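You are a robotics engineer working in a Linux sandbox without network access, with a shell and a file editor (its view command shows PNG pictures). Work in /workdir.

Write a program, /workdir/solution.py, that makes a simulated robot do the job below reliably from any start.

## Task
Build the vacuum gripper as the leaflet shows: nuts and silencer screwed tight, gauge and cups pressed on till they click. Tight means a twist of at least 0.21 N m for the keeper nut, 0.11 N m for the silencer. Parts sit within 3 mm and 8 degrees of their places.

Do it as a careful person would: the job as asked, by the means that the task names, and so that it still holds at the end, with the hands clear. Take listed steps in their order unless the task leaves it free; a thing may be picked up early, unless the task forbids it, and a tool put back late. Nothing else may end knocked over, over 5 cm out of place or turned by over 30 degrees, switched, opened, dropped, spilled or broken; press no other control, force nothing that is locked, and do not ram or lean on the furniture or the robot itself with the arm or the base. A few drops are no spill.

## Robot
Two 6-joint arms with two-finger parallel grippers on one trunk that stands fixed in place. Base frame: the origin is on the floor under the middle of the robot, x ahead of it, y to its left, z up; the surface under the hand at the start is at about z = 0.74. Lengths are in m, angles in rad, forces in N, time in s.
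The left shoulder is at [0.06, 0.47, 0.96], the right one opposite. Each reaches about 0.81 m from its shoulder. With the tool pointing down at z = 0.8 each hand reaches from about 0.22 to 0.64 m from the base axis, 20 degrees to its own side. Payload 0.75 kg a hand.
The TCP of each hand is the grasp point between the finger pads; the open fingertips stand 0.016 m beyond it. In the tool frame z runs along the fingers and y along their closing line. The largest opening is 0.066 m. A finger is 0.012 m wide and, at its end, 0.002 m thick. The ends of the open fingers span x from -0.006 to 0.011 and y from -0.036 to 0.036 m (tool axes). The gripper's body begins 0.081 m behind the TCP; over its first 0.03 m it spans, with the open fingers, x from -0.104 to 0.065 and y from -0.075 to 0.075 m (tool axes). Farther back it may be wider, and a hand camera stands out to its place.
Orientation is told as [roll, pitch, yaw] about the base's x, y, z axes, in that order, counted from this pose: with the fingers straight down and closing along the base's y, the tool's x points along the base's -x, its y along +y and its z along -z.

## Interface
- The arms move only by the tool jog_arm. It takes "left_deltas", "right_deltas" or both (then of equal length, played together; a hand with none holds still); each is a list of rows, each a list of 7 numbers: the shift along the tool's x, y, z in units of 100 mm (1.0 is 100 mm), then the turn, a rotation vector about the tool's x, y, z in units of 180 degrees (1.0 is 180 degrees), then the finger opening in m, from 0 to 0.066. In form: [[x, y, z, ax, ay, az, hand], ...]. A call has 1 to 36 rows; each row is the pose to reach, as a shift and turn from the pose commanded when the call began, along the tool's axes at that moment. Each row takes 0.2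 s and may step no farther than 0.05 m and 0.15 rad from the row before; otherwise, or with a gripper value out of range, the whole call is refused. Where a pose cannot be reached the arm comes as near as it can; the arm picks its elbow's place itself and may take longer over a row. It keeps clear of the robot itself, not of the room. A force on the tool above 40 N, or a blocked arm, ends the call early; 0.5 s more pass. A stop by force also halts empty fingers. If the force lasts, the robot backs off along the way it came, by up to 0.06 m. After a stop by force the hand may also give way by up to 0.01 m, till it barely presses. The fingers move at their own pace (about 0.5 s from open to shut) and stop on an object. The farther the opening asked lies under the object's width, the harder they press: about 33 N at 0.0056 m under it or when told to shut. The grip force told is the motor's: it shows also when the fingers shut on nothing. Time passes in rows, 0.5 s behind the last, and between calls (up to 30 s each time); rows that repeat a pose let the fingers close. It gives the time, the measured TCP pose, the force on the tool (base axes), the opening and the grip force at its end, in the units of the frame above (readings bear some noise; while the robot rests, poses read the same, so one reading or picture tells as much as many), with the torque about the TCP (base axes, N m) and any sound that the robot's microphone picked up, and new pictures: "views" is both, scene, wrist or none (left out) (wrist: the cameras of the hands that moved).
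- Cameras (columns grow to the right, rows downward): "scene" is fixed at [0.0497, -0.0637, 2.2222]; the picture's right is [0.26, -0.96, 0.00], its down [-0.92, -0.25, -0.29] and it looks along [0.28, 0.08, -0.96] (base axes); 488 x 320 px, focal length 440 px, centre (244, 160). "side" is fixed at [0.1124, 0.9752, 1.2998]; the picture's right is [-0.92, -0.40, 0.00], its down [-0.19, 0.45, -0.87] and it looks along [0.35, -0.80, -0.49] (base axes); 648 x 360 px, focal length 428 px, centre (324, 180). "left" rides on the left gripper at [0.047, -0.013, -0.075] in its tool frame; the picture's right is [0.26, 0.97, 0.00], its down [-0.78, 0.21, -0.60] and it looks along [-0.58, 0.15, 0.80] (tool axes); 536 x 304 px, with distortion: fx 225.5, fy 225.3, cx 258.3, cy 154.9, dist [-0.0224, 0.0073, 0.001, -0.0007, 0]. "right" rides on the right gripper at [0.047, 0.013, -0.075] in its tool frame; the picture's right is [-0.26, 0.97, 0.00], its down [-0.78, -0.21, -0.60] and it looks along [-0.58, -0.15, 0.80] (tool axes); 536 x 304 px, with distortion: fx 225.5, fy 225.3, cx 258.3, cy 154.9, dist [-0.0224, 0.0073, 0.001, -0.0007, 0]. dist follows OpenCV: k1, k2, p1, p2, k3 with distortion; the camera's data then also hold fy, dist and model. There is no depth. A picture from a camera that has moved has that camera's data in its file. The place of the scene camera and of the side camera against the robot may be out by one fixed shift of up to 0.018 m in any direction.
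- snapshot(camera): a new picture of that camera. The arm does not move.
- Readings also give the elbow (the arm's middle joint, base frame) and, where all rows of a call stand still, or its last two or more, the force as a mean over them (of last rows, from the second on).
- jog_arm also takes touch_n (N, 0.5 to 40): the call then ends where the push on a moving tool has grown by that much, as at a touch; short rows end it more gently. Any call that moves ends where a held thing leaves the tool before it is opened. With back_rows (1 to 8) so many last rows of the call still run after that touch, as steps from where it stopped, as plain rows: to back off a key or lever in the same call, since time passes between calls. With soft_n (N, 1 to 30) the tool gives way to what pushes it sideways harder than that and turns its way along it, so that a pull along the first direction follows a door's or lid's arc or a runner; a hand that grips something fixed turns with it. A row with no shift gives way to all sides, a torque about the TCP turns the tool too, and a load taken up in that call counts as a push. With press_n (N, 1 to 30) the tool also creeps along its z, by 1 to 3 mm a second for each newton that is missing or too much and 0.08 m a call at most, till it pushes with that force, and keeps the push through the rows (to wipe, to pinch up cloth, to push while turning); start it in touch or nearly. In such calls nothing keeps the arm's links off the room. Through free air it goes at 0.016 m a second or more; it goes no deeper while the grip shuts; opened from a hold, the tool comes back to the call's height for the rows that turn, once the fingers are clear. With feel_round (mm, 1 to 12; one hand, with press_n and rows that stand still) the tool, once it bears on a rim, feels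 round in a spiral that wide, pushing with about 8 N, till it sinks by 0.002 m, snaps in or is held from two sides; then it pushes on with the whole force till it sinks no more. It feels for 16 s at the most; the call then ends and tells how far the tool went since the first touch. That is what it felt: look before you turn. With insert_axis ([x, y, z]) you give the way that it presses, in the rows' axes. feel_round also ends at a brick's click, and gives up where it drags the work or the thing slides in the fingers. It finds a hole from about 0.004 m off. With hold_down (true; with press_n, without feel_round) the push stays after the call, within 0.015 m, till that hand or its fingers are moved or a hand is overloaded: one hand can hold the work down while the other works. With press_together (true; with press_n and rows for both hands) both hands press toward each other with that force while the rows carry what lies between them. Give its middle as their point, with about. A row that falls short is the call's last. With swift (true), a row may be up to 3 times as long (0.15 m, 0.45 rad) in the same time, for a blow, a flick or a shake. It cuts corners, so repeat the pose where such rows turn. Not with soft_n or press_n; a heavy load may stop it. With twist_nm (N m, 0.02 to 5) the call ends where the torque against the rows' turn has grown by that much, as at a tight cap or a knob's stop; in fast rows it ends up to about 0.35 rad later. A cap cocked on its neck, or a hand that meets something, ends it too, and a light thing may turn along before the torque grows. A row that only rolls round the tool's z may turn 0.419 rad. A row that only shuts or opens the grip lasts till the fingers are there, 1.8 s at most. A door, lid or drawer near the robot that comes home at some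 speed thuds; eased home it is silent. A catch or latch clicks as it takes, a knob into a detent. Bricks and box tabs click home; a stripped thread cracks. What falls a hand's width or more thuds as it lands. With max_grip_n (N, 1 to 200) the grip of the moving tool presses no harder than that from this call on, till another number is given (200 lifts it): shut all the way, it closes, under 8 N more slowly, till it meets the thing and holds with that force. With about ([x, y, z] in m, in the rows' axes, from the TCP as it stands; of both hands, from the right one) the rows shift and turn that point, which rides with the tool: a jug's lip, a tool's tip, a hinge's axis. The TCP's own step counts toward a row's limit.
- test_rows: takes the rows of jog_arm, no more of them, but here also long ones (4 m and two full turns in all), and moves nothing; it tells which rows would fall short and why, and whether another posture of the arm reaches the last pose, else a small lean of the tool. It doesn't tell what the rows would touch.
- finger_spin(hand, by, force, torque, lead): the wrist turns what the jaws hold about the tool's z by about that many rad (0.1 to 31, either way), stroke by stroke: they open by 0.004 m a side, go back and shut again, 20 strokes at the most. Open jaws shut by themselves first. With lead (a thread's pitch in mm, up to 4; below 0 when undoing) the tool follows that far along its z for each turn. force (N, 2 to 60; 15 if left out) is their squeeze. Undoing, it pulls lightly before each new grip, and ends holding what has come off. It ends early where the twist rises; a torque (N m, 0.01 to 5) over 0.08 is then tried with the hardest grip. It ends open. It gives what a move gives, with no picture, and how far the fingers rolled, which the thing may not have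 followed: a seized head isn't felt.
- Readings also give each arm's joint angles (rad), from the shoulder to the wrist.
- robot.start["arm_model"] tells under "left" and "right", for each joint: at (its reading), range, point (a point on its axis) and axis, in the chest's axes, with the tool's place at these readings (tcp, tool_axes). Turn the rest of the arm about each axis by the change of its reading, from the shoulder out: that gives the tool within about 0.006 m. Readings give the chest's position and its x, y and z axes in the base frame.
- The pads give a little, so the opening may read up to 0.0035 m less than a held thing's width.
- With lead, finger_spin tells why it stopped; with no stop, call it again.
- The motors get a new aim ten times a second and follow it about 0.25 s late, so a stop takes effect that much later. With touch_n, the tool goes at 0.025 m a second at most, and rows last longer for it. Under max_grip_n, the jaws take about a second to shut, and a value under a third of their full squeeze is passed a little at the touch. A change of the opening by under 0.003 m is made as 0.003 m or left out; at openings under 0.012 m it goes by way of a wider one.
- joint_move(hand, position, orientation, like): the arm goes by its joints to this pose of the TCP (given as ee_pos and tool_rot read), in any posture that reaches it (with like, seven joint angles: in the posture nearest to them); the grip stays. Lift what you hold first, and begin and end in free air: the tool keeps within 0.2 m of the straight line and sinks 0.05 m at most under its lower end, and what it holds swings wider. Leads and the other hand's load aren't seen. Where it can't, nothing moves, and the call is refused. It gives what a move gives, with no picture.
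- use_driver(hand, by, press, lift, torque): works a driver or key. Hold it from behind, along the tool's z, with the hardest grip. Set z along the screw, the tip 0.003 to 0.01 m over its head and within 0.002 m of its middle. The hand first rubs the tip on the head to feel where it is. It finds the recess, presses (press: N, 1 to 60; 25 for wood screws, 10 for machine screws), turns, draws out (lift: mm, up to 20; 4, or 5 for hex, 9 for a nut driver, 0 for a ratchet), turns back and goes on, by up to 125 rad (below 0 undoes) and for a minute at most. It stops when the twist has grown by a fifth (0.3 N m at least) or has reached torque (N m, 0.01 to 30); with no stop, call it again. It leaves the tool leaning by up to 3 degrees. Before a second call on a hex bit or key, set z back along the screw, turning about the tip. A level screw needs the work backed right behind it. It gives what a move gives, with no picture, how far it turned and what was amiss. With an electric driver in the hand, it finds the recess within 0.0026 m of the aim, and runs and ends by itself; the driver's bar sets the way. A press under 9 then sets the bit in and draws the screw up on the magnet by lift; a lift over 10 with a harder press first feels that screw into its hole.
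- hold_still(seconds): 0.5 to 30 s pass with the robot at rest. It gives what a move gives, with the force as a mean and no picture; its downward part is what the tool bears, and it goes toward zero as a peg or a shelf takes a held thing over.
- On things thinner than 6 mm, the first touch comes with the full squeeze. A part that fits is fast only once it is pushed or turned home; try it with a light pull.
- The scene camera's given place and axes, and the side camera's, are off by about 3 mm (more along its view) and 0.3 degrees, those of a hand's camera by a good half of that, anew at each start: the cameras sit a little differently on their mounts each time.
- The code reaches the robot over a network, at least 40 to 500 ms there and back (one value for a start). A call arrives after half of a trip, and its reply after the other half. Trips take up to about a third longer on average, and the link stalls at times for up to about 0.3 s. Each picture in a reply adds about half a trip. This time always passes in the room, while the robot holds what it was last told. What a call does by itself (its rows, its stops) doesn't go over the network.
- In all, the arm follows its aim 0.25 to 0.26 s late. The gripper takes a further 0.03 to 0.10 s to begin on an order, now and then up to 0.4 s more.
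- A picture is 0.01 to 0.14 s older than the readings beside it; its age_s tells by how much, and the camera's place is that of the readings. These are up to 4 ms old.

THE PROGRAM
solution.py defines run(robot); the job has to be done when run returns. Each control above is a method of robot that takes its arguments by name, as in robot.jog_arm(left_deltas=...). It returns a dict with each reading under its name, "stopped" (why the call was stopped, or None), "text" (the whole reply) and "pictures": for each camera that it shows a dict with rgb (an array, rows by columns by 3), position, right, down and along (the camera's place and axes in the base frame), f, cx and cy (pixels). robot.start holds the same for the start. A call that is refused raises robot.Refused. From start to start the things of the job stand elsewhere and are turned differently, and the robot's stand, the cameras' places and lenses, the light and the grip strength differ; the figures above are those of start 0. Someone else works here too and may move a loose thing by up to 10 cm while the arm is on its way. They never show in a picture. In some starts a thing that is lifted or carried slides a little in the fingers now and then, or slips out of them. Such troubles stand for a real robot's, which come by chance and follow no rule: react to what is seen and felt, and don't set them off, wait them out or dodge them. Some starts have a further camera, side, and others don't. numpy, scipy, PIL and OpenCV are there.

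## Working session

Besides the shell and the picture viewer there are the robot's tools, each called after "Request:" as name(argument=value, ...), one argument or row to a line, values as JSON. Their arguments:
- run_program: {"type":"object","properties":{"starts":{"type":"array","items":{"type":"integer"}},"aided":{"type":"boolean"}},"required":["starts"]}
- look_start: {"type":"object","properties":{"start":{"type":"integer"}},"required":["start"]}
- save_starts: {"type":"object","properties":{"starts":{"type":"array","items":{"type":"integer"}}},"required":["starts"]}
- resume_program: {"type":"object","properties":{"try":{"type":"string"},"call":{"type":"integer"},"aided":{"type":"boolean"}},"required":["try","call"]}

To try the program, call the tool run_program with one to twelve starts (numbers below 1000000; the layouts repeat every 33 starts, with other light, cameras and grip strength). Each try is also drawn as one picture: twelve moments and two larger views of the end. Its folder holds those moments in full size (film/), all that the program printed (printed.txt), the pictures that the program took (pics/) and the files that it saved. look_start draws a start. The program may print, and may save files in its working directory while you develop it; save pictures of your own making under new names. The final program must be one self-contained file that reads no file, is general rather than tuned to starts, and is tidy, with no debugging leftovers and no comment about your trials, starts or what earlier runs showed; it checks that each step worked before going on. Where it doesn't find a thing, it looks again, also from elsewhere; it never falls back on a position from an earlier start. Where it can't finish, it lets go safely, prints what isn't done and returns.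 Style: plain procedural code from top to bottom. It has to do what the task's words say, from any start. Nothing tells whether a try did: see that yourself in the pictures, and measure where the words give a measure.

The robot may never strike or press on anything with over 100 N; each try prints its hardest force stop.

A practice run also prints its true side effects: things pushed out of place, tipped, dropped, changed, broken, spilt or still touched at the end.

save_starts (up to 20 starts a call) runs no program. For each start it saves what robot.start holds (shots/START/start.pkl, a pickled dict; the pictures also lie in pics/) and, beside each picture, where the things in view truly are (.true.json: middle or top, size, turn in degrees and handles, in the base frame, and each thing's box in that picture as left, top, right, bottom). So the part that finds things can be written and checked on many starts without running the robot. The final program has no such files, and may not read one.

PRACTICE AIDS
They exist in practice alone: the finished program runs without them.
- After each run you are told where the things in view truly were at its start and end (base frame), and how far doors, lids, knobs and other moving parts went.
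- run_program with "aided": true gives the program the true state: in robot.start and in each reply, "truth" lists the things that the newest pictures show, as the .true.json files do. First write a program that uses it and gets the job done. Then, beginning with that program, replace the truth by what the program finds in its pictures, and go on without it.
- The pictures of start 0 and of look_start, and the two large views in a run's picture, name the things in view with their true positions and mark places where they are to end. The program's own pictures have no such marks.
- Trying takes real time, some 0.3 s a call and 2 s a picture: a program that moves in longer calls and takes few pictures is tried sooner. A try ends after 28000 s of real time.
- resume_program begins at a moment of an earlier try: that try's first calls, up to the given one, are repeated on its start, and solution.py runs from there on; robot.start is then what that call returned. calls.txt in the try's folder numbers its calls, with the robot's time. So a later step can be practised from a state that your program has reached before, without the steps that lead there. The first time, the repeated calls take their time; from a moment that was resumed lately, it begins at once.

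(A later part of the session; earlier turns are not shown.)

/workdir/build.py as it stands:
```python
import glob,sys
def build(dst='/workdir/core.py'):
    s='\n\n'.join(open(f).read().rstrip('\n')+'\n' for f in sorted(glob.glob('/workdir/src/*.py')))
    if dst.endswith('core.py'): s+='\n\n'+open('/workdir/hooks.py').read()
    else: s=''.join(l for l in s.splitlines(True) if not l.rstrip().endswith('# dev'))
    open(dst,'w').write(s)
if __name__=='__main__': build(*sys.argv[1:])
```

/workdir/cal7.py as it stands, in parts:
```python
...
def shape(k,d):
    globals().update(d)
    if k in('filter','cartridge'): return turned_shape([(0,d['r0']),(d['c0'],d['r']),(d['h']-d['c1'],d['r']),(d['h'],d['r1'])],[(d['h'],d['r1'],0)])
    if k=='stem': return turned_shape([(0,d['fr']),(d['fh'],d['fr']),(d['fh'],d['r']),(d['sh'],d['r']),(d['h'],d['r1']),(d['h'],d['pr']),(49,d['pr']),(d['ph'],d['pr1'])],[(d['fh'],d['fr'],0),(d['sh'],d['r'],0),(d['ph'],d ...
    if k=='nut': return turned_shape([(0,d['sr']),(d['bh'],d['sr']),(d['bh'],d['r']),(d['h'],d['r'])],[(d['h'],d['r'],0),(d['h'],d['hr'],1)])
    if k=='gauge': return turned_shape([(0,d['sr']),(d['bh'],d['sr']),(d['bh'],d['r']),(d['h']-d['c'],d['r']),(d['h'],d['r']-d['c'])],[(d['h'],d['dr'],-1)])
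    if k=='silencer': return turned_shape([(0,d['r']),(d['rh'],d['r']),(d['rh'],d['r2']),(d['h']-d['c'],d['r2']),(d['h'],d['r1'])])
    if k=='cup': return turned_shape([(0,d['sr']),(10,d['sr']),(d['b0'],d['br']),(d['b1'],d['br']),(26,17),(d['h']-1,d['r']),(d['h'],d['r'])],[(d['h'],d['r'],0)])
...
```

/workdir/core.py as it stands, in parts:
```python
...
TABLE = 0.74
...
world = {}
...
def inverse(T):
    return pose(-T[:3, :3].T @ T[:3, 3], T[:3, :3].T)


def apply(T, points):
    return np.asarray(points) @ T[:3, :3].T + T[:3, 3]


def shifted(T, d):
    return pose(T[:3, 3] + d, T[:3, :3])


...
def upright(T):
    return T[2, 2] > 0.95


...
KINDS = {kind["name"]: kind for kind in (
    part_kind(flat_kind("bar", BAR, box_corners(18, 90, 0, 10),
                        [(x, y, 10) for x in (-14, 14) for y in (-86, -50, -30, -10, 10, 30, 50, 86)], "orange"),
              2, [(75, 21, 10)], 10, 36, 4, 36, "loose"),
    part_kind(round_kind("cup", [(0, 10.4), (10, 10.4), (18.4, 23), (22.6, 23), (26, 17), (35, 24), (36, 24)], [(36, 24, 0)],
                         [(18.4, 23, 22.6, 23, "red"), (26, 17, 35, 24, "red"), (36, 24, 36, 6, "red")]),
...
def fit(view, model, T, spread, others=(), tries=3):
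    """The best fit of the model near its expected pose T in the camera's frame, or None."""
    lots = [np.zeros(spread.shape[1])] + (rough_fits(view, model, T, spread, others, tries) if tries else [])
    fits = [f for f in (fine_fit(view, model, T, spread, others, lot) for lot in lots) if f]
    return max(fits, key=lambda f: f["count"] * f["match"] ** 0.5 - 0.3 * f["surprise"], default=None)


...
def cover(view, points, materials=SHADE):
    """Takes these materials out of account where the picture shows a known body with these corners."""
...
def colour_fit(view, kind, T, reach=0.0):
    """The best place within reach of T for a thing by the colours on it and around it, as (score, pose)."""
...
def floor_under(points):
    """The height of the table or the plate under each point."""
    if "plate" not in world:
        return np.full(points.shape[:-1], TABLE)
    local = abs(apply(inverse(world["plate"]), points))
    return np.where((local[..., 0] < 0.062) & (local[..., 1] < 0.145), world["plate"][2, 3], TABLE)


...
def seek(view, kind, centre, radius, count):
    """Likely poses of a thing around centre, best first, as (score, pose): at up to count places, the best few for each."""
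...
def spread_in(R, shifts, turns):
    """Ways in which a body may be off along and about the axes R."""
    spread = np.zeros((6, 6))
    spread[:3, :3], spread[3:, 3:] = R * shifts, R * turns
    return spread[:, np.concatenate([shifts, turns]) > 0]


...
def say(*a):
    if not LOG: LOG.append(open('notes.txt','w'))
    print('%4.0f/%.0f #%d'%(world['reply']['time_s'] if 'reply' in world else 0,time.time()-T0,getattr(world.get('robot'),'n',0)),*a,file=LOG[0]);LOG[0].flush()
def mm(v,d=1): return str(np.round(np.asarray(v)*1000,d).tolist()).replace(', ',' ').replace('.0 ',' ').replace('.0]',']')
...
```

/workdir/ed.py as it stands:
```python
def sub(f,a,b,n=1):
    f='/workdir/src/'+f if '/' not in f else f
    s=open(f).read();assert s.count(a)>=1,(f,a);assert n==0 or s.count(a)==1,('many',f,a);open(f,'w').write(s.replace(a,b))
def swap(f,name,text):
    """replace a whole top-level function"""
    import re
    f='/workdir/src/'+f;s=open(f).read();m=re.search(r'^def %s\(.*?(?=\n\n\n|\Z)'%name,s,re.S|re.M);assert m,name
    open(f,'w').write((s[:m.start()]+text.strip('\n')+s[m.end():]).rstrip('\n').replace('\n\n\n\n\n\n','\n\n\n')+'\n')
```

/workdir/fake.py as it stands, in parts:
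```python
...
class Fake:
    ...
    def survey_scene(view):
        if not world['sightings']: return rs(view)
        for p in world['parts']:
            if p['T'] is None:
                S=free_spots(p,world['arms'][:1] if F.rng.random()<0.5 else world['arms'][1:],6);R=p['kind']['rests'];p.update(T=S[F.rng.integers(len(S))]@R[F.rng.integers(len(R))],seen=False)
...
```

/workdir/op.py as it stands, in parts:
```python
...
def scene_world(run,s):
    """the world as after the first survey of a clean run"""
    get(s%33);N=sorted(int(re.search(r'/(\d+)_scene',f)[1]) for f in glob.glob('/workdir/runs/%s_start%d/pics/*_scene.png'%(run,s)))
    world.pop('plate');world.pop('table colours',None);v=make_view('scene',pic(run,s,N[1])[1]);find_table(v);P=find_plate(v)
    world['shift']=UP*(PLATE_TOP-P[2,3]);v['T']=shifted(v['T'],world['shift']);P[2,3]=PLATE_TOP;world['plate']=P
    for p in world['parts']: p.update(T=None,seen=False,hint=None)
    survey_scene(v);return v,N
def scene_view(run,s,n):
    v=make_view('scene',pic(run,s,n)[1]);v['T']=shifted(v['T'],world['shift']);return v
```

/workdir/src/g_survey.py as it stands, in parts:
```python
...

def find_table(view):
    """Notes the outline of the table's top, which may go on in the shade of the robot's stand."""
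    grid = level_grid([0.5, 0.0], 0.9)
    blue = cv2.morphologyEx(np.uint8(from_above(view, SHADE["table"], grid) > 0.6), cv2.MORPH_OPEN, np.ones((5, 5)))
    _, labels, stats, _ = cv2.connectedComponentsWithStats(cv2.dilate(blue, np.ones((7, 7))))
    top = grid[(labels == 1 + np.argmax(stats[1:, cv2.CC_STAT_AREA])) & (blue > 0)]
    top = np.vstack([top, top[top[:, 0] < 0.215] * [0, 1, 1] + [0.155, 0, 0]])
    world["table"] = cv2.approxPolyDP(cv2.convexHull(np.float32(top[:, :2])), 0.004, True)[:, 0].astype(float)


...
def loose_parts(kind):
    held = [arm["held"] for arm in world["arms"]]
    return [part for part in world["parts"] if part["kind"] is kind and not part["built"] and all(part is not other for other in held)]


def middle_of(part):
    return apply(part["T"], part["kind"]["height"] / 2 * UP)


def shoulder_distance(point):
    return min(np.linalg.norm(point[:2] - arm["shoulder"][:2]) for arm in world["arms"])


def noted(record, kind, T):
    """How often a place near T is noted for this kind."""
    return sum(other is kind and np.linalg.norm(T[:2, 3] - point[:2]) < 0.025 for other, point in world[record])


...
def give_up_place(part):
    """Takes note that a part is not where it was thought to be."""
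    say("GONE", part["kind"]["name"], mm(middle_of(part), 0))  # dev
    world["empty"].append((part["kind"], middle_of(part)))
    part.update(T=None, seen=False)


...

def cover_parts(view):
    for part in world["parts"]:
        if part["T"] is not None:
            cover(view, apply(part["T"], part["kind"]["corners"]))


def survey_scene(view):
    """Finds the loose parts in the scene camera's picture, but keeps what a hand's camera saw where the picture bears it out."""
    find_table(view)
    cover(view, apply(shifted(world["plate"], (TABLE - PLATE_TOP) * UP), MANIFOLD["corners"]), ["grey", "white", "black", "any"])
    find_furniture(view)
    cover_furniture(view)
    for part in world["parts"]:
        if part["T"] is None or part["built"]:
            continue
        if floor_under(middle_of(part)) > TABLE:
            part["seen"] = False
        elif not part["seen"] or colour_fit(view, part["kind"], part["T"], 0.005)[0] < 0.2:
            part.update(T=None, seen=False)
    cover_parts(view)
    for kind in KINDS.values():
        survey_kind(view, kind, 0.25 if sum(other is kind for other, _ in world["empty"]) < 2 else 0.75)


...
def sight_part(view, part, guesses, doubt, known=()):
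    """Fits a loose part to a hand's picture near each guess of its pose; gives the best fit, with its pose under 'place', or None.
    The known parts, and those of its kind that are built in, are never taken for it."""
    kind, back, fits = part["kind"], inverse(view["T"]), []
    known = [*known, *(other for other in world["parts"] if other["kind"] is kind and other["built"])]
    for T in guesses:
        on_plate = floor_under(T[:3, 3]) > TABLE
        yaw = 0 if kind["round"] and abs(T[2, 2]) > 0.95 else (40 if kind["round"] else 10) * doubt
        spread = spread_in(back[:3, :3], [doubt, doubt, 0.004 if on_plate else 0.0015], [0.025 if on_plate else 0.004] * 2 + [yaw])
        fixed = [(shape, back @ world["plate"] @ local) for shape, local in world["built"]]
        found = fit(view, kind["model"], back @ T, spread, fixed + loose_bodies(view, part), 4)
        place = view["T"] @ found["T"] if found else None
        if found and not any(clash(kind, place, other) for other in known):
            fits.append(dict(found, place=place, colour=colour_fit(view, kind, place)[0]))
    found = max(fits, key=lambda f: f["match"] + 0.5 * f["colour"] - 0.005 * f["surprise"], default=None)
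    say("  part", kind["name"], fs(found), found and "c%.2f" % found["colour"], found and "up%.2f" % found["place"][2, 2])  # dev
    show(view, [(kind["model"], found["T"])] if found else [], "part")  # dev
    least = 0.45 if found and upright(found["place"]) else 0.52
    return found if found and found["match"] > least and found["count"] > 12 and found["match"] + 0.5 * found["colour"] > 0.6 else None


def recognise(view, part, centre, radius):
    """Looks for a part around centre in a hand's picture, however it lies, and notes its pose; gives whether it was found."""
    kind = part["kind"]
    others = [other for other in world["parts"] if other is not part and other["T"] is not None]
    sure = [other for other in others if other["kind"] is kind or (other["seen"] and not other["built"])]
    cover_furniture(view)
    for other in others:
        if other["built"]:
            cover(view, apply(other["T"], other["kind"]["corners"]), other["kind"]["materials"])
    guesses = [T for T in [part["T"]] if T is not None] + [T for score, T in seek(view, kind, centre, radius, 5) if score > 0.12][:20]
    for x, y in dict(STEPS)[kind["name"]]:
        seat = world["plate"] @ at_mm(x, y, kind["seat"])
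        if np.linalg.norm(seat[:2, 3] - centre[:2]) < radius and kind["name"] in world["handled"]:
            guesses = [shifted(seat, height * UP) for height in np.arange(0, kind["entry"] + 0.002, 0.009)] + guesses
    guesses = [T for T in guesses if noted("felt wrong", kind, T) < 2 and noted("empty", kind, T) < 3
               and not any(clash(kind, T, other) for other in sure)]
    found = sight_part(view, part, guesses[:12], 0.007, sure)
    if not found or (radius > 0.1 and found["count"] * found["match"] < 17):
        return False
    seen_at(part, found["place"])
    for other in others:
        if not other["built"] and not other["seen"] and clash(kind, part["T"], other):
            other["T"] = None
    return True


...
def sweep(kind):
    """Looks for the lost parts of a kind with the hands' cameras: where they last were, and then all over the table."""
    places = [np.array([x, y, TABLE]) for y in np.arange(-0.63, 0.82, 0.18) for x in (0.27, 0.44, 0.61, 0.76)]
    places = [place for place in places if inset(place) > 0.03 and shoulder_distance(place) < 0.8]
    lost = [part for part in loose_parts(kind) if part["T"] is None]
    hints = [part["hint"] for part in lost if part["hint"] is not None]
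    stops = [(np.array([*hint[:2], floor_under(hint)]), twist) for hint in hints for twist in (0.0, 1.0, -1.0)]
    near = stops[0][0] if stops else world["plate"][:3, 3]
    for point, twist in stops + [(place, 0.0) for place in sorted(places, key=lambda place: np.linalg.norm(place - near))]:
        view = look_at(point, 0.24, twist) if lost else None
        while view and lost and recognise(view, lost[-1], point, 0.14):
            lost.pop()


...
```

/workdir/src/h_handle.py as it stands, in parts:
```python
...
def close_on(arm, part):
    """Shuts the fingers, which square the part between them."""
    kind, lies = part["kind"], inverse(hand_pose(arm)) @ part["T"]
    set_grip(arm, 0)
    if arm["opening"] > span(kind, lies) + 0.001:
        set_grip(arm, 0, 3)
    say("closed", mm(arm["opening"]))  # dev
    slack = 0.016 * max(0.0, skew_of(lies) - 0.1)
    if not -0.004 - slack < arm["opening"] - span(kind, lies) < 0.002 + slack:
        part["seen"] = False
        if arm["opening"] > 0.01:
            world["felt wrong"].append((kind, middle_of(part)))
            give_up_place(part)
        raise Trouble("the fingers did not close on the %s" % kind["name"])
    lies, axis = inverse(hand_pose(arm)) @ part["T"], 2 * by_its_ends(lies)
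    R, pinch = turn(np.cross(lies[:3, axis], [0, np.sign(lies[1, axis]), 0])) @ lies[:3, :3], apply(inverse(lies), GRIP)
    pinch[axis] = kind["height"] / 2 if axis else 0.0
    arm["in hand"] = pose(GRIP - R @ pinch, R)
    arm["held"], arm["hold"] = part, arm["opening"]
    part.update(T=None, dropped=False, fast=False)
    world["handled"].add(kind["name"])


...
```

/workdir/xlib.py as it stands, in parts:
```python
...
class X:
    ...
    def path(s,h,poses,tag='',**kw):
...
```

Request:
run_program(
  starts=[429,435,441,452],
  aided=true,
)

```text
start 429: the program ran to its end; ended at 994 s after 552 calls; force stops 0; side effects: none; picture: runs/032_start429/film.png
truly, at the start (base frame, m): bronze filter middle [0.628, 0.325, 0.755], turned 137.0 degrees; cup stem middle [0.276, 0.515, 0.765], turned -95.0 degrees; cup stem middle [0.57, 0.592, 0.765], turned 141.0 degrees; bronze filter middle [0.332, 0.14, 0.755], turned -10.0 degrees; cup stem middle [0.392, 0.415, 0.765], turned -36.0 degrees; bronze filter middle [0.456, 0.509, 0.755], turned -3.0 degrees; cup stem middle [0.319, 0.08, 0.765], turned 104.0 degrees; keeper bar middle [0.418, -0.158, 0.745], turned 83.0 degrees; keeper bar middle [0.315, -0.249, 0.745], turned 85.0 degrees; ejector cartridge middle [0.498, 0.405, 0.756], turned 8.0 degrees; bellows cup middle [0.6, 0.092, 0.758], turned -62.0 degrees; bellows cup middle [0.667, -0.318, 0.758], turned 82.0 degrees; bellows cup middle [0.379, -0.397, 0.758], turned 1.0 degrees; bellows cup middle [0.527, -0.261, 0.758], turned -42.0 degrees; keeper nut middle [0.508, -0.102, 0.75], turned 4.0 degrees; keeper nut middle [0.444, -0.29, 0.75], turned 174.0 degrees
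truly, at the end (base frame, m): bronze filter middle [0.628, 0.325, 0.755], turned 137.0 degrees; cup stem middle [0.276, 0.515, 0.765], turned -95.0 degrees; bronze filter middle [0.464, 0.302, 0.755], turned -126.0 degrees; cup stem middle [0.57, 0.592, 0.765], turned 141.0 degrees; cup stem middle [0.398, 0.425, 0.765], turned -144.0 degrees; bronze filter middle [0.456, 0.509, 0.755], turned -155.0 degrees; cup stem middle [0.319, 0.08, 0.765], turned 104.0 degrees; keeper bar middle [0.418, -0.158, 0.745], turned 83.0 degrees; keeper bar middle [0.315, -0.249, 0.745], turned 85.0 degrees; ejector cartridge middle [0.498, 0.405, 0.756], turned 8.0 degrees; bellows cup middle [0.6, 0.092, 0.758], turned -62.0 degrees; bellows cup middle [0.667, -0.318, 0.758], turned 82.0 degrees; bellows cup middle [0.506, -0.472, 0.758], turned -37.0 degrees; bellows cup middle [0.533, -0.272, 0.758], turned 106.0 degrees; keeper nut middle [0.508, -0.102, 0.75], turned 4.0 degrees; keeper nut middle [0.444, -0.351, 0.75], turned 113.0 degrees
nut skew ['rescue', 'right', 'right'] [0, 0] own 1.0 True
cup skew ['rescue', 'right', 'right'] [0, 0, 0, 0] own 1.0 True
stem skew ['rescue', 'right'] [0, 0, 0, 0] own 1.0 True
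filter skew ['rescue', 'right'] [0, 0, 0, 180] own 1.0 True
silencer skew ['rescue', 'right'] [] own 1.0 True
gauge skew ['rescue'] [] own 1.0 True
nut tip ['rescue', 'right', 'right'] [0, 0] own 1.0 True
cup tip ['rescue'] [0, 0, 0, 0] own 1.0 True

start 435: the program ran to its end; ended at 1083 s after 519 calls; force stops 0; side effects: none; picture: runs/032_start435/film.png
truly, at the start (base frame, m): bronze filter middle [0.68, 0.358, 0.755], turned -83.0 degrees; cup stem middle [0.504, 0.265, 0.765], turned -76.0 degrees; bronze filter middle [0.321, 0.297, 0.755], turned 30.0 degrees; cup stem middle [0.347, 0.382, 0.765], turned -67.0 degrees; bronze filter middle [0.342, 0.249, 0.755], turned 58.0 degrees; cup stem middle [0.311, 0.053, 0.765], turned 49.0 degrees; bronze filter middle [0.441, 0.234, 0.755], turned 40.0 degrees; cup stem middle [0.69, 0.265, 0.765], turned -74.0 degrees; keeper bar middle [0.329, -0.382, 0.745], turned -90.0 degrees; keeper bar middle [0.359, -0.13, 0.745], turned 94.0 degrees; ejector cartridge middle [0.376, 0.054, 0.756], turned -66.0 degrees; bellows cup middle [0.398, -0.346, 0.758], turned -109.0 degrees; bellows cup middle [0.437, -0.484, 0.758], turned 25.0 degrees; bellows cup middle [0.545, -0.213, 0.758], turned 166.0 degrees; bellows cup middle [0.623, -0.304, 0.758], turned -51.0 degrees; keeper nut middle [0.445, -0.23, 0.75], turned 140.0 degrees
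truly, at the end (base frame, m): bronze filter middle [0.68, 0.358, 0.755], turned -83.0 degrees; cup stem middle [0.504, 0.265, 0.765], turned -76.0 degrees; bronze filter middle [0.383, 0.377, 0.755], turned 41.0 degrees; cup stem middle [0.466, 0.496, 0.765], turned -100.0 degrees; bronze filter middle [0.342, 0.249, 0.755], turned 58.0 degrees; cup stem middle [0.311, 0.053, 0.765], turned 49.0 degrees; bronze filter middle [0.441, 0.234, 0.755], turned 40.0 degrees; cup stem middle [0.69, 0.265, 0.765], turned -74.0 degrees; keeper bar middle [0.329, -0.382, 0.745], turned -90.0 degrees; keeper bar middle [0.359, -0.13, 0.745], turned 94.0 degrees; ejector cartridge middle [0.376, 0.054, 0.756], turned -66.0 degrees; bellows cup middle [0.558, -0.458, 0.758], turned -154.0 degrees; bellows cup middle [0.434, -0.502, 0.758], turned -23.0 degrees; bellows cup middle [0.545, -0.213, 0.758], turned 166.0 degrees; bellows cup middle [0.623, -0.304, 0.758], turned -51.0 degrees; keeper nut middle [0.435, -0.343, 0.75], turned -147.0 degrees
nut tip ['rescue', 'right', 'the nut is not as it was', 'right'] [0] own 1.0 True
cup tip ['rescue'] [0, 0, 0, 0] own 1.0 True
stem skew ['rescue', 'right'] [0, 0, 0, 0] own 1.0 True
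filter tip ['rescue', 'right'] [0, 0, 0, 0] own 1.0 True
silencer tip ['rescue', 'right'] [] own 1.0 True
gauge skew ['rescue'] [] own 1.0 True
nut skew ['rescue', 'right', 'right'] [0] own 1.0 True
cup skew ['rescue', 'right'] [0, 0, 0, 0] own 1.0 True

start 441: the program ran to its end; ended at 923 s after 444 calls; force stops 0; side effects: keeper nut on the floor; picture: runs/032_start441/film.png
truly, at the start (base frame, m): bronze filter middle [0.506, 0.286, 0.755], turned -66.0 degrees; cup stem middle [0.285, 0.245, 0.765], turned -120.0 degrees; bronze filter middle [0.461, 0.39, 0.759], turned 18.0 degrees; cup stem middle [0.495, 0.019, 0.765], turned -77.0 degrees; bronze filter middle [0.524, 0.106, 0.755], turned -83.0 degrees; cup stem middle [0.197, 0.121, 0.765], turned 62.0 degrees; bronze filter middle [0.546, 0.498, 0.755], turned -67.0 degrees; cup stem middle [0.599, 0.266, 0.765], turned 73.0 degrees; keeper bar middle [0.367, -0.308, 0.745], turned 75.0 degrees; keeper bar middle [0.218, -0.239, 0.745], turned -99.0 degrees; ejector cartridge middle [0.194, 0.184, 0.756], turned -25.0 degrees; bellows cup middle [0.534, -0.395, 0.758], turned 112.0 degrees; bellows cup middle [0.451, -0.275, 0.758], turned -175.0 degrees; bellows cup middle [0.22, -0.032, 0.758], turned 87.0 degrees; bellows cup middle [0.446, -0.524, 0.758], turned -9.0 degrees; keeper nut middle [0.512, -0.098, 0.75], turned 174.0 degrees
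truly, at the end (base frame, m): bronze filter middle [0.506, 0.286, 0.755], turned -66.0 degrees; cup stem middle [0.285, 0.245, 0.765], turned -120.0 degrees; bronze filter middle [0.461, 0.39, 0.759], turned 18.0 degrees; cup stem middle [0.495, 0.019, 0.765], turned -77.0 degrees; bronze filter middle [0.524, 0.106, 0.755], turned -83.0 degrees; cup stem middle [0.197, 0.121, 0.765], turned 62.0 degrees; bronze filter middle [0.564, 0.478, 0.755], turned 69.0 degrees; cup stem middle [0.462, 0.497, 0.765], turned 39.0 degrees; keeper bar middle [0.367, -0.308, 0.745], turned 75.0 degrees; keeper bar middle [0.218, -0.239, 0.745], turned -99.0 degrees; ejector cartridge middle [0.247, 0.167, 0.756], turned -23.0 degrees; bellows cup middle [0.495, -0.422, 0.758], turned 151.0 degrees; bellows cup middle [0.592, -0.503, 0.758], turned 178.0 degrees; bellows cup middle [0.22, -0.032, 0.758], turned 87.0 degrees; bellows cup middle [0.446, -0.524, 0.758], turned -9.0 degrees; keeper nut middle [0.457, -0.322, 0.75], turned -148.0 degrees
nut skew ['rescue', 'the nut is not as it was'] [0] own 0.0 True
cup skew [] [0, 0, 0, 0] own 1.0 True
stem tip ['rescue', 'right'] [0, 0, 0, 0] own 1.0 True
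filter skew ['rescue', 'right'] [0, 0, 0, 180] own 1.0 True
silencer not toppled
gauge not toppled
nut skew ['rescue', 'right', 'right'] [0] own 1.0 True
cup tip ['rescue', 'the cup slipped', 'right', 'right'] [0, 0, 0, 0] own 1.0 True

start 452: the program ran to its end; ended at 1223 s after 574 calls; force stops 0; side effects: none; picture: runs/032_start452/film.png
truly, at the start (base frame, m): bronze filter middle [0.51, 0.368, 0.755], turned 94.0 degrees; cup stem middle [0.37, 0.169, 0.765], turned 53.0 degrees; bronze filter middle [0.442, 0.209, 0.755], turned -27.0 degrees; cup stem middle [0.33, 0.086, 0.765], turned -102.0 degrees; bronze filter middle [0.316, 0.161, 0.755], turned -144.0 degrees; cup stem middle [0.511, 0.117, 0.765], turned -75.0 degrees; bronze filter middle [0.305, 0.016, 0.755], turned 164.0 degrees; cup stem middle [0.37, 0.299, 0.765], turned -35.0 degrees; keeper bar middle [0.406, -0.414, 0.745], turned 96.0 degrees; keeper bar middle [0.305, -0.192, 0.745], turned 99.0 degrees; ejector cartridge middle [0.613, -0.157, 0.756], turned -166.0 degrees; bellows cup middle [0.603, -0.494, 0.758], turned 114.0 degrees; bellows cup middle [0.549, -0.376, 0.758], turned -178.0 degrees; bellows cup middle [0.33, -0.554, 0.758], turned -125.0 degrees; bellows cup middle [0.684, -0.379, 0.758], turned 32.0 degrees; keeper nut middle [0.411, -0.286, 0.75], turned 80.0 degrees
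truly, at the end (base frame, m): bronze filter middle [0.444, 0.324, 0.755], turned -50.0 degrees; cup stem middle [0.37, 0.169, 0.765], turned 53.0 degrees; bronze filter middle [0.442, 0.209, 0.755], turned -27.0 degrees; cup stem middle [0.33, 0.086, 0.765], turned -102.0 degrees; bronze filter middle [0.316, 0.161, 0.755], turned -144.0 degrees; cup stem middle [0.511, 0.117, 0.765], turned -75.0 degrees; bronze filter middle [0.305, 0.016, 0.755], turned 164.0 degrees; cup stem middle [0.424, 0.443, 0.765], turned -145.0 degrees; keeper bar middle [0.406, -0.414, 0.745], turned 96.0 degrees; keeper bar middle [0.305, -0.192, 0.745], turned 99.0 degrees; ejector cartridge middle [0.613, -0.157, 0.756], turned -166.0 degrees; bellows cup middle [0.603, -0.494, 0.758], turned 114.0 degrees; bellows cup middle [0.549, -0.376, 0.758], turned -178.0 degrees; bellows cup middle [0.508, -0.488, 0.758], turned -104.0 degrees; bellows cup middle [0.328, -0.495, 0.758], turned 142.0 degrees; keeper nut middle [0.49, -0.414, 0.75], turned 101.0 degrees
nut tip ['rescue', 'right', 'right', 'right'] [0] own 1.0 True
cup tip ['rescue'] [0, 0, 0, 0] own 1.0 True
stem skew ['rescue', 'right', 'right'] [0, 0, 0, 0] own 1.0 True
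filter skew ['rescue', 'right'] [180, 0, 0, 0] own 1.0 True
silencer skew ['rescue', 'right'] [] own 1.0 True
gauge skew ['rescue'] [] own 1.0 True
nut skew ['rescue', 'right'] [0] own 1.0 True
cup tip ['rescue', 'the cup slipped', 'right', 'right'] [0, 0, 0, 0] own 1.0 True
```

```bash
cd /workdir && python build.py solution.py && python -c "import ast;ast.parse(open('solution.py').read());print('solution.py rebuilt', sum(1 for _ in open('solution.py')), 'lines')" && awk '/TOPPLED nut/{c++} c==1' runs/032_start441/notes.txt | sed -n '1,140p' | grep -v " scene \(bar\|cup\|cart\|gauge\|sil\|filter\|stem\)" | cut -c1-200 | awk '{print} / END nut/{exit}'
```

```text
solution.py rebuilt 2154 lines
 103/139 #44 TOPPLED nut [('[512 -98]', 0)]
 103/142 #45 scene nut 0.90 [511 -95 740] 1.0
 103/142 #45 scene nut 0.65 [191 156 740] 1.0
 114/156 #47   part nut m0.38 n40 s1 c0.20 up0.00
 133/177 #51   part nut m0.86 n45 s3 c-0.12 up-0.00
 133/178 #51 PLAN nut rescue skew skew 0.51 ends True lean 45 [191 138 754] [-508 -861 -0]
 155/200 #56   part nut m0.62 n18 s7 c-0.07 up-0.00
 155/200 #56   part nut m0.63 n18 s4 c-0.06 up-0.00
 155/200 #56 GONE nut [186 129 754]
 155/200 #56 TROUBLE the nut is not as it was seen
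 166/212 #60 scene nut 0.90 [510 -95 740] 1.0
 166/212 #60 scene nut 0.52 [208 113 740] 1.0
 178/227 #63   part nut m0.58 n61 s0 c0.52 up0.00
 189/241 #65   part stem m0.30 n36 s3 c0.02 up-0.11
 193/247 #67   part stem m0.34 n36 s2 c-0.02 up-0.11
 200/256 #69   part stem m0.50 n39 s1 c0.01 up-0.50
 200/256 #69 GONE stem [576 -491 752]
 206/263 #71 END nut [('[512 -98]', 0)]
```

```bash
cd /workdir && grep -h -B8 "DROPPED\|slipped" runs/032_start441/notes.txt runs/032_start452/notes.txt | grep -v " scene " | cut -c1-190 | head -50; echo; grep -B14 -A6 "TROUBLE the nut" runs/032_start435/notes.txt | grep -v " scene \(bar\|cup\|cart\|gauge\|sil\|filter\|stem\)" | cut -c1-190
```

```text
 808/1122 #390 approach cup miss [1.8 1.2 -43.2] turn 6.0 off [-0 0.4 0.8]
 811/1126 #392   part cup m0.98 n101 s1 c0.67 up0.56
 811/1126 #392 approach cup miss [-0.3 -0.2 -16.9] turn 22.0 off [-0.3 0.4 -0.4]
 814/1129 #394   part cup m0.98 n106 s0 c0.65 up0.56
 814/1129 #394 approach cup miss [-0.3 -0.8 0.5] turn 27.0 off [0 0.4 0.1]
 816/1131 #395 closed 45.8
 817/1134 #397   held m0.97 n77 s5 | m0.98 n77 s1 |  [-1.2 0.4 0.9][-0 -0 0]
 820/1138 #398 STOP stopped in row 4 (right hand): the held thing left the tool; the commanded pose is now the measured one
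 820/1138 #398 TROUBLE the cup slipped
 822/1139 #399 DROPPED [573.7 -361.1 846.5]
--
1097/1452 #514 PLAN cup rescue tip skew 0.57 ends True lean 35 [283 -364 749] [721 397 568]
1103/1458 #516   part cup m0.59 n118 s4 c0.81 up0.57
1103/1458 #516 approach cup miss [-0.1 0.6 -46.1] turn 6.0 off [0.4 -0.4 -0.4]
1107/1462 #518   part cup m0.68 n173 s9 c0.93 up0.58
1107/1462 #518 approach cup miss [0 -0.6 -17.7] turn 29.0 off [0.4 -0.8 -0.8]
1110/1465 #520   part cup m0.68 n175 s1 c0.88 up0.59
1110/1465 #520 approach cup miss [0.1 -0.8 0.5] turn 31.0 off [0.9 -1.3 -0.1]
1114/1470 #522 closed 42.6
1115/1472 #523 TROUBLE the cup slipped

 158/207 #71 PLAN nut right tip skew 0.00 ends False lean 50 [518 -390 754] [182 983 -0]
 166/215 #73   part nut m0.71 n67 s0 c0.51 up-0.00
 166/215 #73 approach nut miss [-2 -1.5 -49.8] turn 7.0 off [-1.2 -1.7 -0.1]
 169/219 #75   part nut m0.51 n76 s1 c0.53 up-0.00
 169/221 #75   part nut m0.51 n77 s0 c0.53 up-0.00
 169/221 #75 GONE nut [519 -382 754]
 169/221 #75 TROUBLE the nut is not as it was seen
```

```bash
cd /workdir && sed -n '1,75p' runs/032_start441/notes.txt | grep -v " scene \(bar\|cup\|gauge\|sil\|filter\)\|learn" | cut -c1-190 | tail -42; ls runs/032_start441/*.jpg | sed -n 1,30p | xargs -n1 basename | tr '\n' ' '; ls runs/032_start441/pics | grep png | head -40 | tr '\n' ' '
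```

```text
  10/16 #4 scene cartridge 0.81 [183 195 740] 1.0
  10/16 #4 scene nut 0.91 [521 -164 740] 1.0
  10/16 #4 scene nut 0.89 [501 -88 740] 1.0
  10/16 #4 scene stem 0.99 [487 26 740] 1.0
  10/16 #4 scene stem 0.98 [275 253 740] 1.0
  10/16 #4 scene stem 0.91 [589 272 740] 1.0
  10/16 #4 scene stem 0.52 [187 131 740] 1.0
  53/67 #21 shift [9.9 -7.1 7.6]
  62/78 #24 scene cartridge 0.80 [193 189 740] 1.0
  62/78 #24 scene nut 0.90 [511 -95 740] 1.0
  62/78 #24 scene nut 0.90 [530 -169 740] 1.0
  62/79 #24 scene stem 0.99 [496 20 740] 1.0
  62/79 #24 scene stem 0.98 [284 247 740] 1.0
  62/79 #24 scene stem 0.91 [599 266 740] 1.0
  62/79 #24 scene stem 0.51 [198 123 740] 1.0
  71/90 #26   part nut m0.79 n59 s0 c0.71 up1.00
  71/90 #26 approach nut miss [0.7 -1.1 -47.5] turn 3.0 off [1.4 -1.4 -0.1]
  74/94 #28   part nut m0.69 n79 s1 c0.68 up1.00
  74/94 #28 approach nut miss [1.3 1.3 -15.4] turn 14.0 off [2.3 -1.4 0.4]
  76/98 #30   part nut m0.64 n83 s1 c0.51 up1.00
  76/98 #30 approach nut miss [0.4 -1.3 0.2] turn 16.0 off [2 -2.1 0.8]
  78/100 #32   part nut m0.67 n87 s0 c0.54 up1.00
  78/100 #32 approach nut miss [-1.2 -0.2 0] turn 12.0 off [2.1 -1.7 1.1]
  80/103 #33 closed 28.3
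  82/107 #35   held m0.48 n41 s1 | m0.52 n46 s0 |  [-0.4 0.5 -0.5][0 -0 0]
  90/122 #37   held m0.51 n43 s0 | m0.53 n46 s0 |  [0.2 0 0.2][0 1 0]
  94/128 #39 set down [582.4 -491.5 757.3] [-175 -985 -4] F [-7.0, 2.0, 8.0] M [0.1, 0.18, 0.14] op 28.3 
  96/132 #42   part nut m0.55 n80 s4 c0.66 up0.00
 103/139 #44 TOPPLED nut [('[512 -98]', 0)]
 103/142 #45 scene cartridge 0.81 [193 189 740] 1.0
 103/142 #45 scene nut 0.90 [511 -95 740] 1.0
 103/142 #45 scene nut 0.65 [191 156 740] 1.0
0026_part.jpg 0028_part.jpg 0030_part.jpg 0032_part.jpg 0042_part.jpg 0047_part.jpg 0051_part.jpg 0056_part.jpg 0063_part.jpg 0065_part.jpg 0067_part.jpg 0069_part.jpg 0074_part.jpg 0076_part.jpg 0078_part.jpg 0088_part.jpg 0093_part.jpg 0098_part.jpg 0100_part.jpg 0102_part.jpg 0104_part.jpg 0114_part.jpg 0119_part.jpg 0121_part.jpg 0123_part.jpg 0125_part.jpg 0135_part.jpg 0140_part.jpg 0142_part.jpg 0144_part.jpg 000_left.png 000_right.png 000_scene.png 000_side.png 004_scene.png 007_left.png 009_left.png 012_left.png 014_left.png 019_right.png 021_right.png 024_right.png 026_right.png 030_scene.png 033_right.png 035_right.png 038_right.png 040_right.png 044_right.png 047_right.png 053_right.png 056_scene.png 057_scene.png 060_left.png 066_right.png 073_left.png 078_scene.png 082_right.png 085_right.png 087_right.png 090_right.png 092_scene.png 093_scene.png 095_right.png 098_right.png 100_right.png 103_right.png 105_right.png 111_right.png 114_scene.png 
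```

```bash
cd /workdir && R=runs/032_start441; python - <<'EOF'
import cv2,numpy as np
R='/workdir/runs/032_start441/'
def L(f,w=700):
    im=cv2.imread(R+f);im=cv2.resize(im,(w,int(im.shape[0]*w/im.shape[1])),interpolation=cv2.INTER_CUBIC);im=cv2.copyMakeBorder(im,0,max(0,460-im.shape[0]),0,0,0)[:460];cv2.putText(im,f,(5,18),0,0.6,(0,255,255),2);return im
a=[L('0042_part.jpg'),L('pics/056_scene.png'),L('pics/057_scene.png'),L('0051_part.jpg'),L('0063_part.jpg'),L('pics/078_scene.png')]
cv2.imwrite('/workdir/v/m.jpg',np.vstack([np.hstack(a[i:i+2]) for i in (0,2,4)]))
EOF
```

```text
(no output)
```

View /workdir/v/m.jpg

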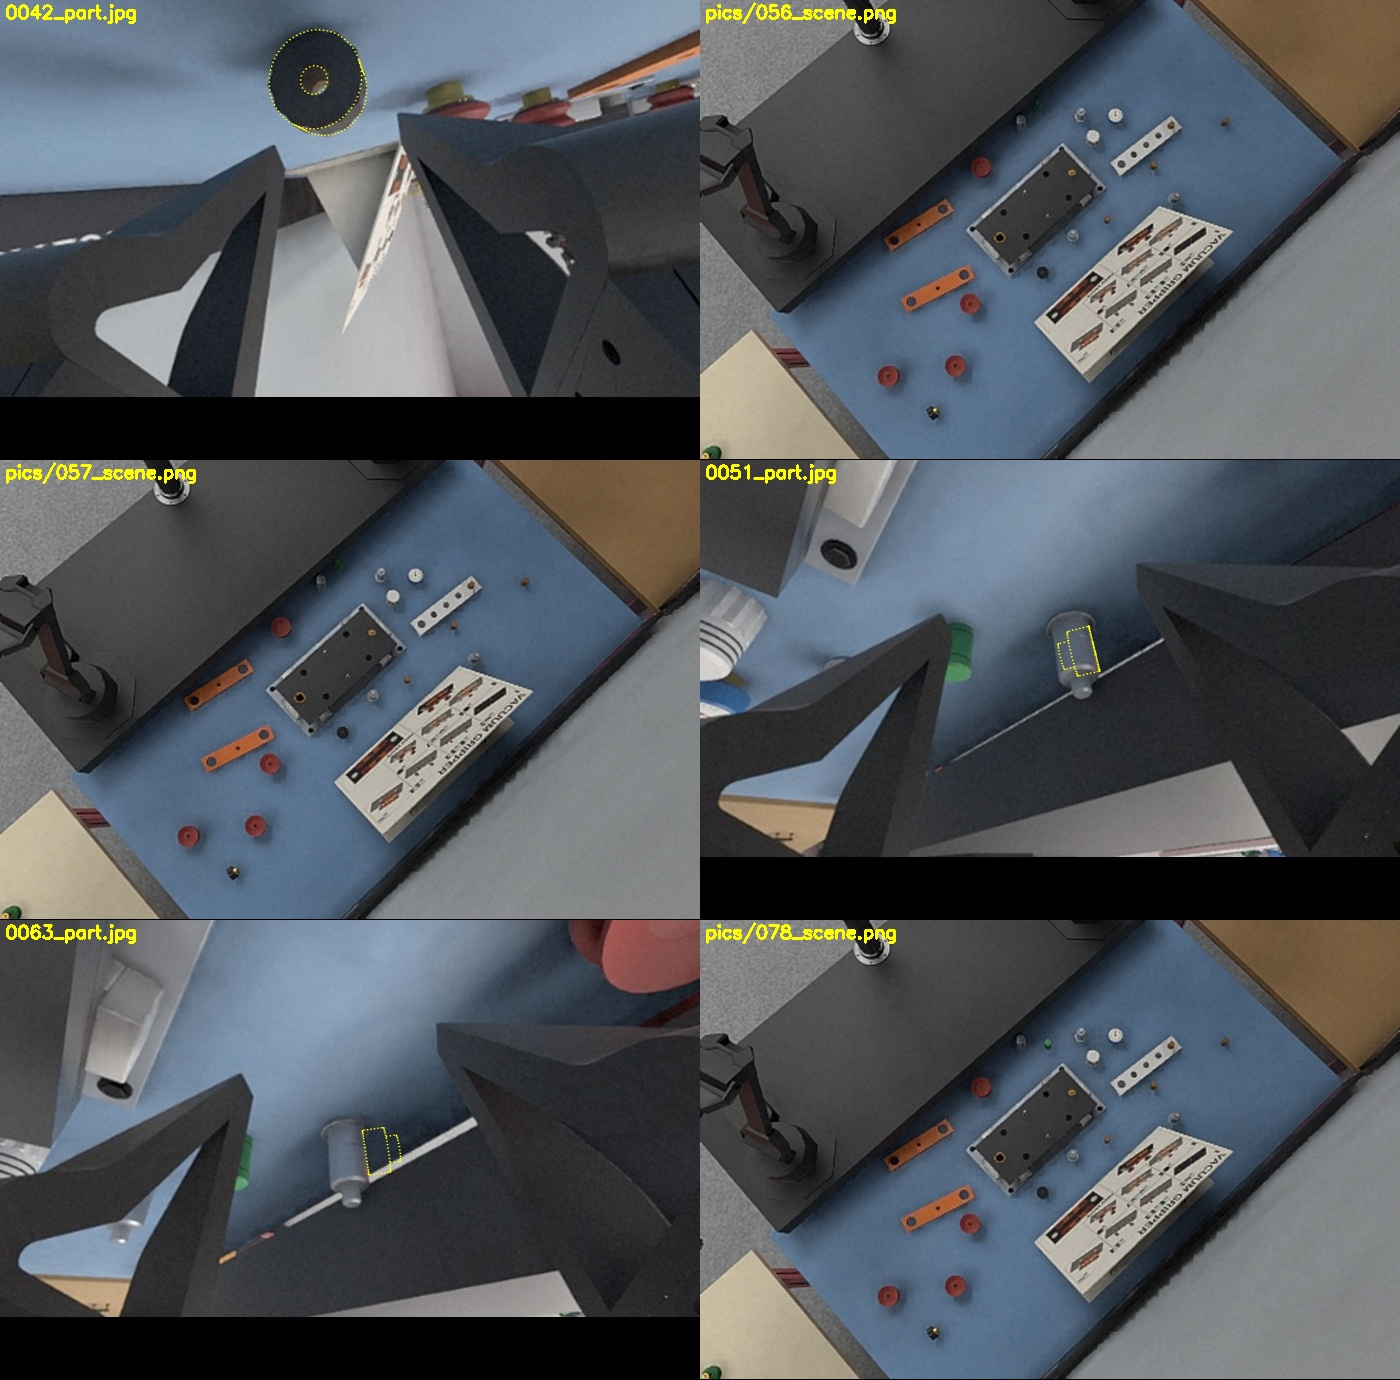

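```bash
cd /workdir && python - <<'EOF'
import cv2,numpy as np,glob,re
F=sorted(glob.glob('/workdir/runs/032_start441/pics/*_scene.png'));out=[]
for f in F[3:27]:
    im=cv2.imread(f)[215:320,90:230];im=cv2.resize(im,None,fx=1.6,fy=1.6,interpolation=cv2.INTER_CUBIC);cv2.putText(im,re.search(r'(\d+)_scene',f)[1],(3,14),0,0.5,(0,255,255),1);out.append(im)
out+=[np.zeros_like(out[0])]*(-len(out)%6)
cv2.imwrite('v/m.jpg',np.vstack([np.hstack(out[i:i+6]) for i in range(0,len(out),6)]))
EOF
grep "set down" runs/032_start441/notes.txt | cut -c1-110 | head -8
cat > /tmp/e6.py <<'EOF'
import sys;sys.path.insert(0,'/workdir')
from ed import *
swap('g_survey.py','survey_kind','''
def survey_kind(view, kind, least_near, least_far):
    """Gives the lost parts of a kind the places where the scene camera's picture shows their colours with at least these scores,
    near where one last was and far from there. A place counts for more where the part would stand upright."""
    lost = [part for part in loose_parts(kind) if part["T"] is None]
    away = lambda part, T: NEAR if part["hint"] is None else np.linalg.norm(part["hint"][:2] - T[:2, 3])
    places = [T for _, T in (seek(view, kind, [0.45, 0.0], 0.75, len(lost) + 5) if lost else ())
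              if shoulder_distance(T[:3, 3]) < 0.8 and not noted("empty", kind, T)
              and (kind["name"] in world["handled"] or floor_under(T[:3, 3]) == TABLE)]
    while lost:
        fits = [(score, T, min(away(part, T) for part in lost)) for score, T in (colour_fit(view, kind, T) for T in places)]
        fits = [(score, T, gap) for score, T, gap in fits if score > (least_near if gap <= NEAR else least_far)]
        if not fits:
            return
        score, T, _ = max(fits, key=lambda f: f[0] + 0.2 * upright(f[1]) + 0.2 * (f[2] < NEAR))
        if not kind["round"]:
            spread = spread_in(view["T"][:3, :3].T, [0.004, 0.004, 0], [0, 0, 0.08])
            found = fit(view, kind["model"], inverse(view["T"]) @ T, spread)
            T = view["T"] @ found["T"] if found else T
        say("scene", kind["name"], "%.2f" % score, mm(T[:3, 3], 0), "%.1f" % T[2, 2])  # dev
        lost.sort(key=lambda part: -away(part, T))
        part = lost.pop()
        part["score"] = score  # dev
        part.update(T=T, seen=False, hint=T[:3, 3].copy() if score > 0.7 else part["hint"])
        cover(view, apply(T, kind["corners"]))
''')
sub('g_survey.py','''world["empty"]) < 2 else 0.75)''','''world["empty"]) < 2 else 0.75, 0.75)''')
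sub('g_survey.py','''    cover_parts(view)
    survey_kind(view, kind, 0.25)''','''    cover_parts(view)
    for other in KINDS.values():
        survey_kind(view, other, 0.25, 0.25)''')
sub('g_survey.py','''def find_table(view):''','''NEAR = 0.14


def find_table(view):''')
sub('g_survey.py','''    if not found or (radius > 0.1 and found["count"] * found["match"] < 17):
        return False
''','''    if not found or (radius > 0.1 and found["count"] * found["match"] < 17):
        return False
    if found["colour"] < 0.03 and floor_under(found["place"][:3, 3]) == TABLE:
        return False
''')
sub('g_survey.py','recognise(view, lost[-1], point, 0.14)','recognise(view, lost[-1], point, NEAR)')
sub('g_survey.py','''least = 0.45 if found and upright(found["place"]) else 0.52''','''least = 0.45 if found and (upright(found["place"]) or doubt < 0.002) else 0.52''')
sub('h_handle.py','''        part["seen"] = False
        if arm["opening"] > 0.01:
            world["felt wrong"].append((kind, middle_of(part)))
            give_up_place(part)
''','''        if arm["opening"] > 0.01:
            world["felt wrong"].append((kind, middle_of(part)))
        give_up_place(part)
''')
EOF
python /tmp/e6.py && python build.py && sed -n '/^def survey_scene/,/^def survey_kind/p' src/g_survey.py
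```

```text
  94/128 #39 set down [582.4 -491.5 757.3] [-175 -985 -4] F [-7.0, 2.0, 8.0] M [0.1, 0.18, 0.14] op 28.3 
 234/312 #85 set down [609.1 -505.2 745.4] [-812 292 505] F [2.0, -3.0, 21.0] M [0.0, 0.1, -0.07] op 44.8 
 291/390 #111 set down [315.2 499.3 756.1] [994 3 -108] F [-6.0, -1.0, 10.0] M [-0.06, 0.3, 0.06] op 20.6 
 328/446 #132 set down [341.9 499.9 756.2] [1000 5 -29] F [-9.0, -3.0, 16.0] M [0.16, -0.15, 0.01] op 47.9 
 370/504 #155 set down [462.1 498.9 743.8] [-21 6 1000] F [-14.0, -1.0, 19.0] M [-0.03, -0.08, 0.03] op 20.6 
 422/580 #185 set down [626.1 494.9 750.5] [-177 -984 -8] F [-12.0, 4.0, 10.0] M [0.02, 0.13, 0.06] op 12.3 
 459/633 #206 set down [629.2 468.1 752.2] [-182 983 -15] F [4.0, 6.0, 16.0] M [-0.1, 0.33, -0.19] op 12.6 
 503/695 #231 set down [564.7 480.1 745.5] [-22 4 1000] F [-13.0, -4.0, 12.0] M [-0.02, 0.09, 0.04] op 12.6 
def survey_scene(view):
    """Finds the loose parts in the scene camera's picture, but keeps what a hand's camera saw where the picture bears it out."""
    find_table(view)
    cover(view, apply(shifted(world["plate"], (TABLE - PLATE_TOP) * UP), MANIFOLD["corners"]), ["grey", "white", "black", "any"])
    find_furniture(view)
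    cover_furniture(view)
    for part in world["parts"]:
        if part["T"] is None or part["built"]:
            continue
        if floor_under(middle_of(part)) > TABLE:
            part["seen"] = False
        elif not part["seen"] or colour_fit(view, part["kind"], part["T"], 0.005)[0] < 0.2:
            part.update(T=None, seen=False)
    cover_parts(view)
    for kind in KINDS.values():
        survey_kind(view, kind, 0.25 if sum(other is kind for other, _ in world["empty"]) < 2 else 0.75, 0.75)


def survey_kind(view, kind, least_near, least_far):
```

View /workdir/v/m.jpg

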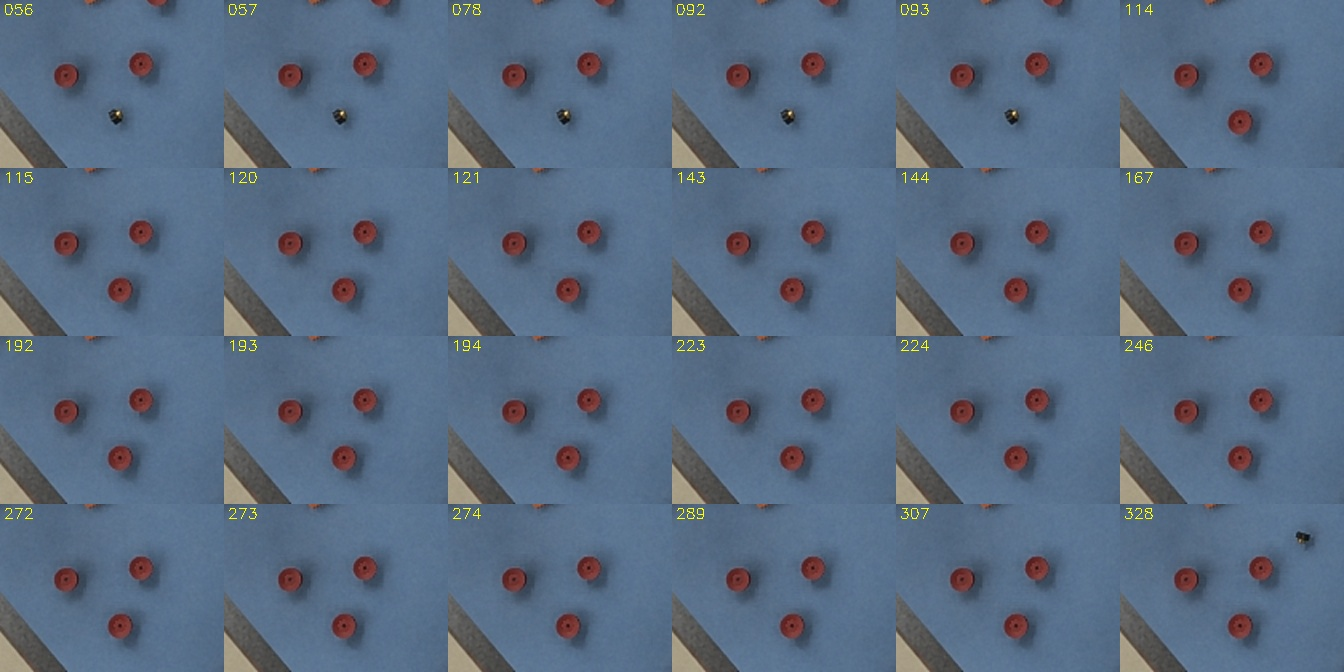

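```bash
cd /workdir && cat > /tmp/t5.py <<'EOF'
import sys;sys.path.insert(0,'/workdir')
from op import *
core.say=lambda *a:None
v,N=scene_world('032',441);world['shift']=np.array([9.9,-7.1,7.6])/1000
world['plate']=shifted(world['plate'],[0.0099,-0.0071,0]);survey_scene(scene_view('032',441,30))
n=min(loose_parts(KINDS['nut']),key=lambda p:p['T'][1,3]);n.update(T=None,seen=False,dropped=True,hint=np.array([0.582,-0.4915,0.757]));world['handled'].add('nut')
survey_scene(scene_view('032',441,57))
print([(p['T'] is not None and (mm(p['T'][:3,3],0),round(float(p['score']),2),bool(upright(p['T'])))) for p in loose_parts(KINDS['nut'])])
EOF
python /tmp/t5.py; (python fake.py 020 99 2>&1 | tail -3) & (sleep 1; python sv.py 028 2>&1 | cut -c1-150); wait; python fake.py 020 109 0.04 3 2>&1 | sort | uniq -c | sort -rn | head -20
```

```text
[('[510 -95 740]', 0.9, True), ('[577 -501 740]', 0.38, True)]
210 3.1s [387 -1] yaw 0.2 furn 16 err 5.0 low lying lost
212 3.0s [496 -5] yaw -0.1 furn 16 err 2.5 low lying lost
214 4.3s [485 105] yaw -0.2 furn 16 err 3.7 low lying lost
219 3.6s [442 47] yaw 0.4 furn 16 err 5.3 low lying lost
220 3.4s [439 -48] yaw -0.1 furn 16 err 3.4 low lying lost
224 3.6s [490 44] yaw 0.1 furn 16 err 3.8 low lying lost
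226 3.7s [476 45] yaw -0.2 furn 16 err 1.8 low lying lost
229 3.6s [433 57] yaw -0.1 furn 16 err 3.1 low nut0.42 lying nut lost miss:stem(hid) miss:bar(hid) miss:nut(hid)
232 3.6s [492 146] yaw 0.4 furn 16 err 6.6 low lying lost
235 4.1s [489 11] yaw 0.0 furn 16 err 3.7 low lying nut lost miss:bar(hid)
239 3.8s [489 109] yaw 0.1 furn 16 err 6.7 low lying lost
240 3.8s [486 212] yaw -0.0 furn 16 err 5.9 low lying nut nut lost tilt:nut
The nut is down and as tight as the fingers can turn it.
The vacuum gripper is built.
built 19 sim 1472 real 69 calls 912
      2 Trying again: the nut slipped.
      2 The nut is down and as tight as the fingers can turn it.
      1 built 19 sim 1247 real 37 calls 786
      1 Trying again: the stem slipped.
      1 Trying again: the right arm met something.
      1 Trying again: the filter slipped.
      1 Trying again: the filter is not as it was seen.
      1 The vacuum gripper is built.
      1 The silencer is down and as tight as the fingers can turn it.
```

```bash
cd /workdir && python build.py solution.py && cp solution.py final_c.py && rm -rf src_c && cp -r src src_c && python -m pyflakes solution.py 2>&1 | head; python -c "import solution" && grep -c "" solution.py && grep -n "say(\|show(\|# dev\|open(" solution.py; awk 'length>140' solution.py | wc -l
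```

```text
python3.13: No module named pyflakes
2160
0
```

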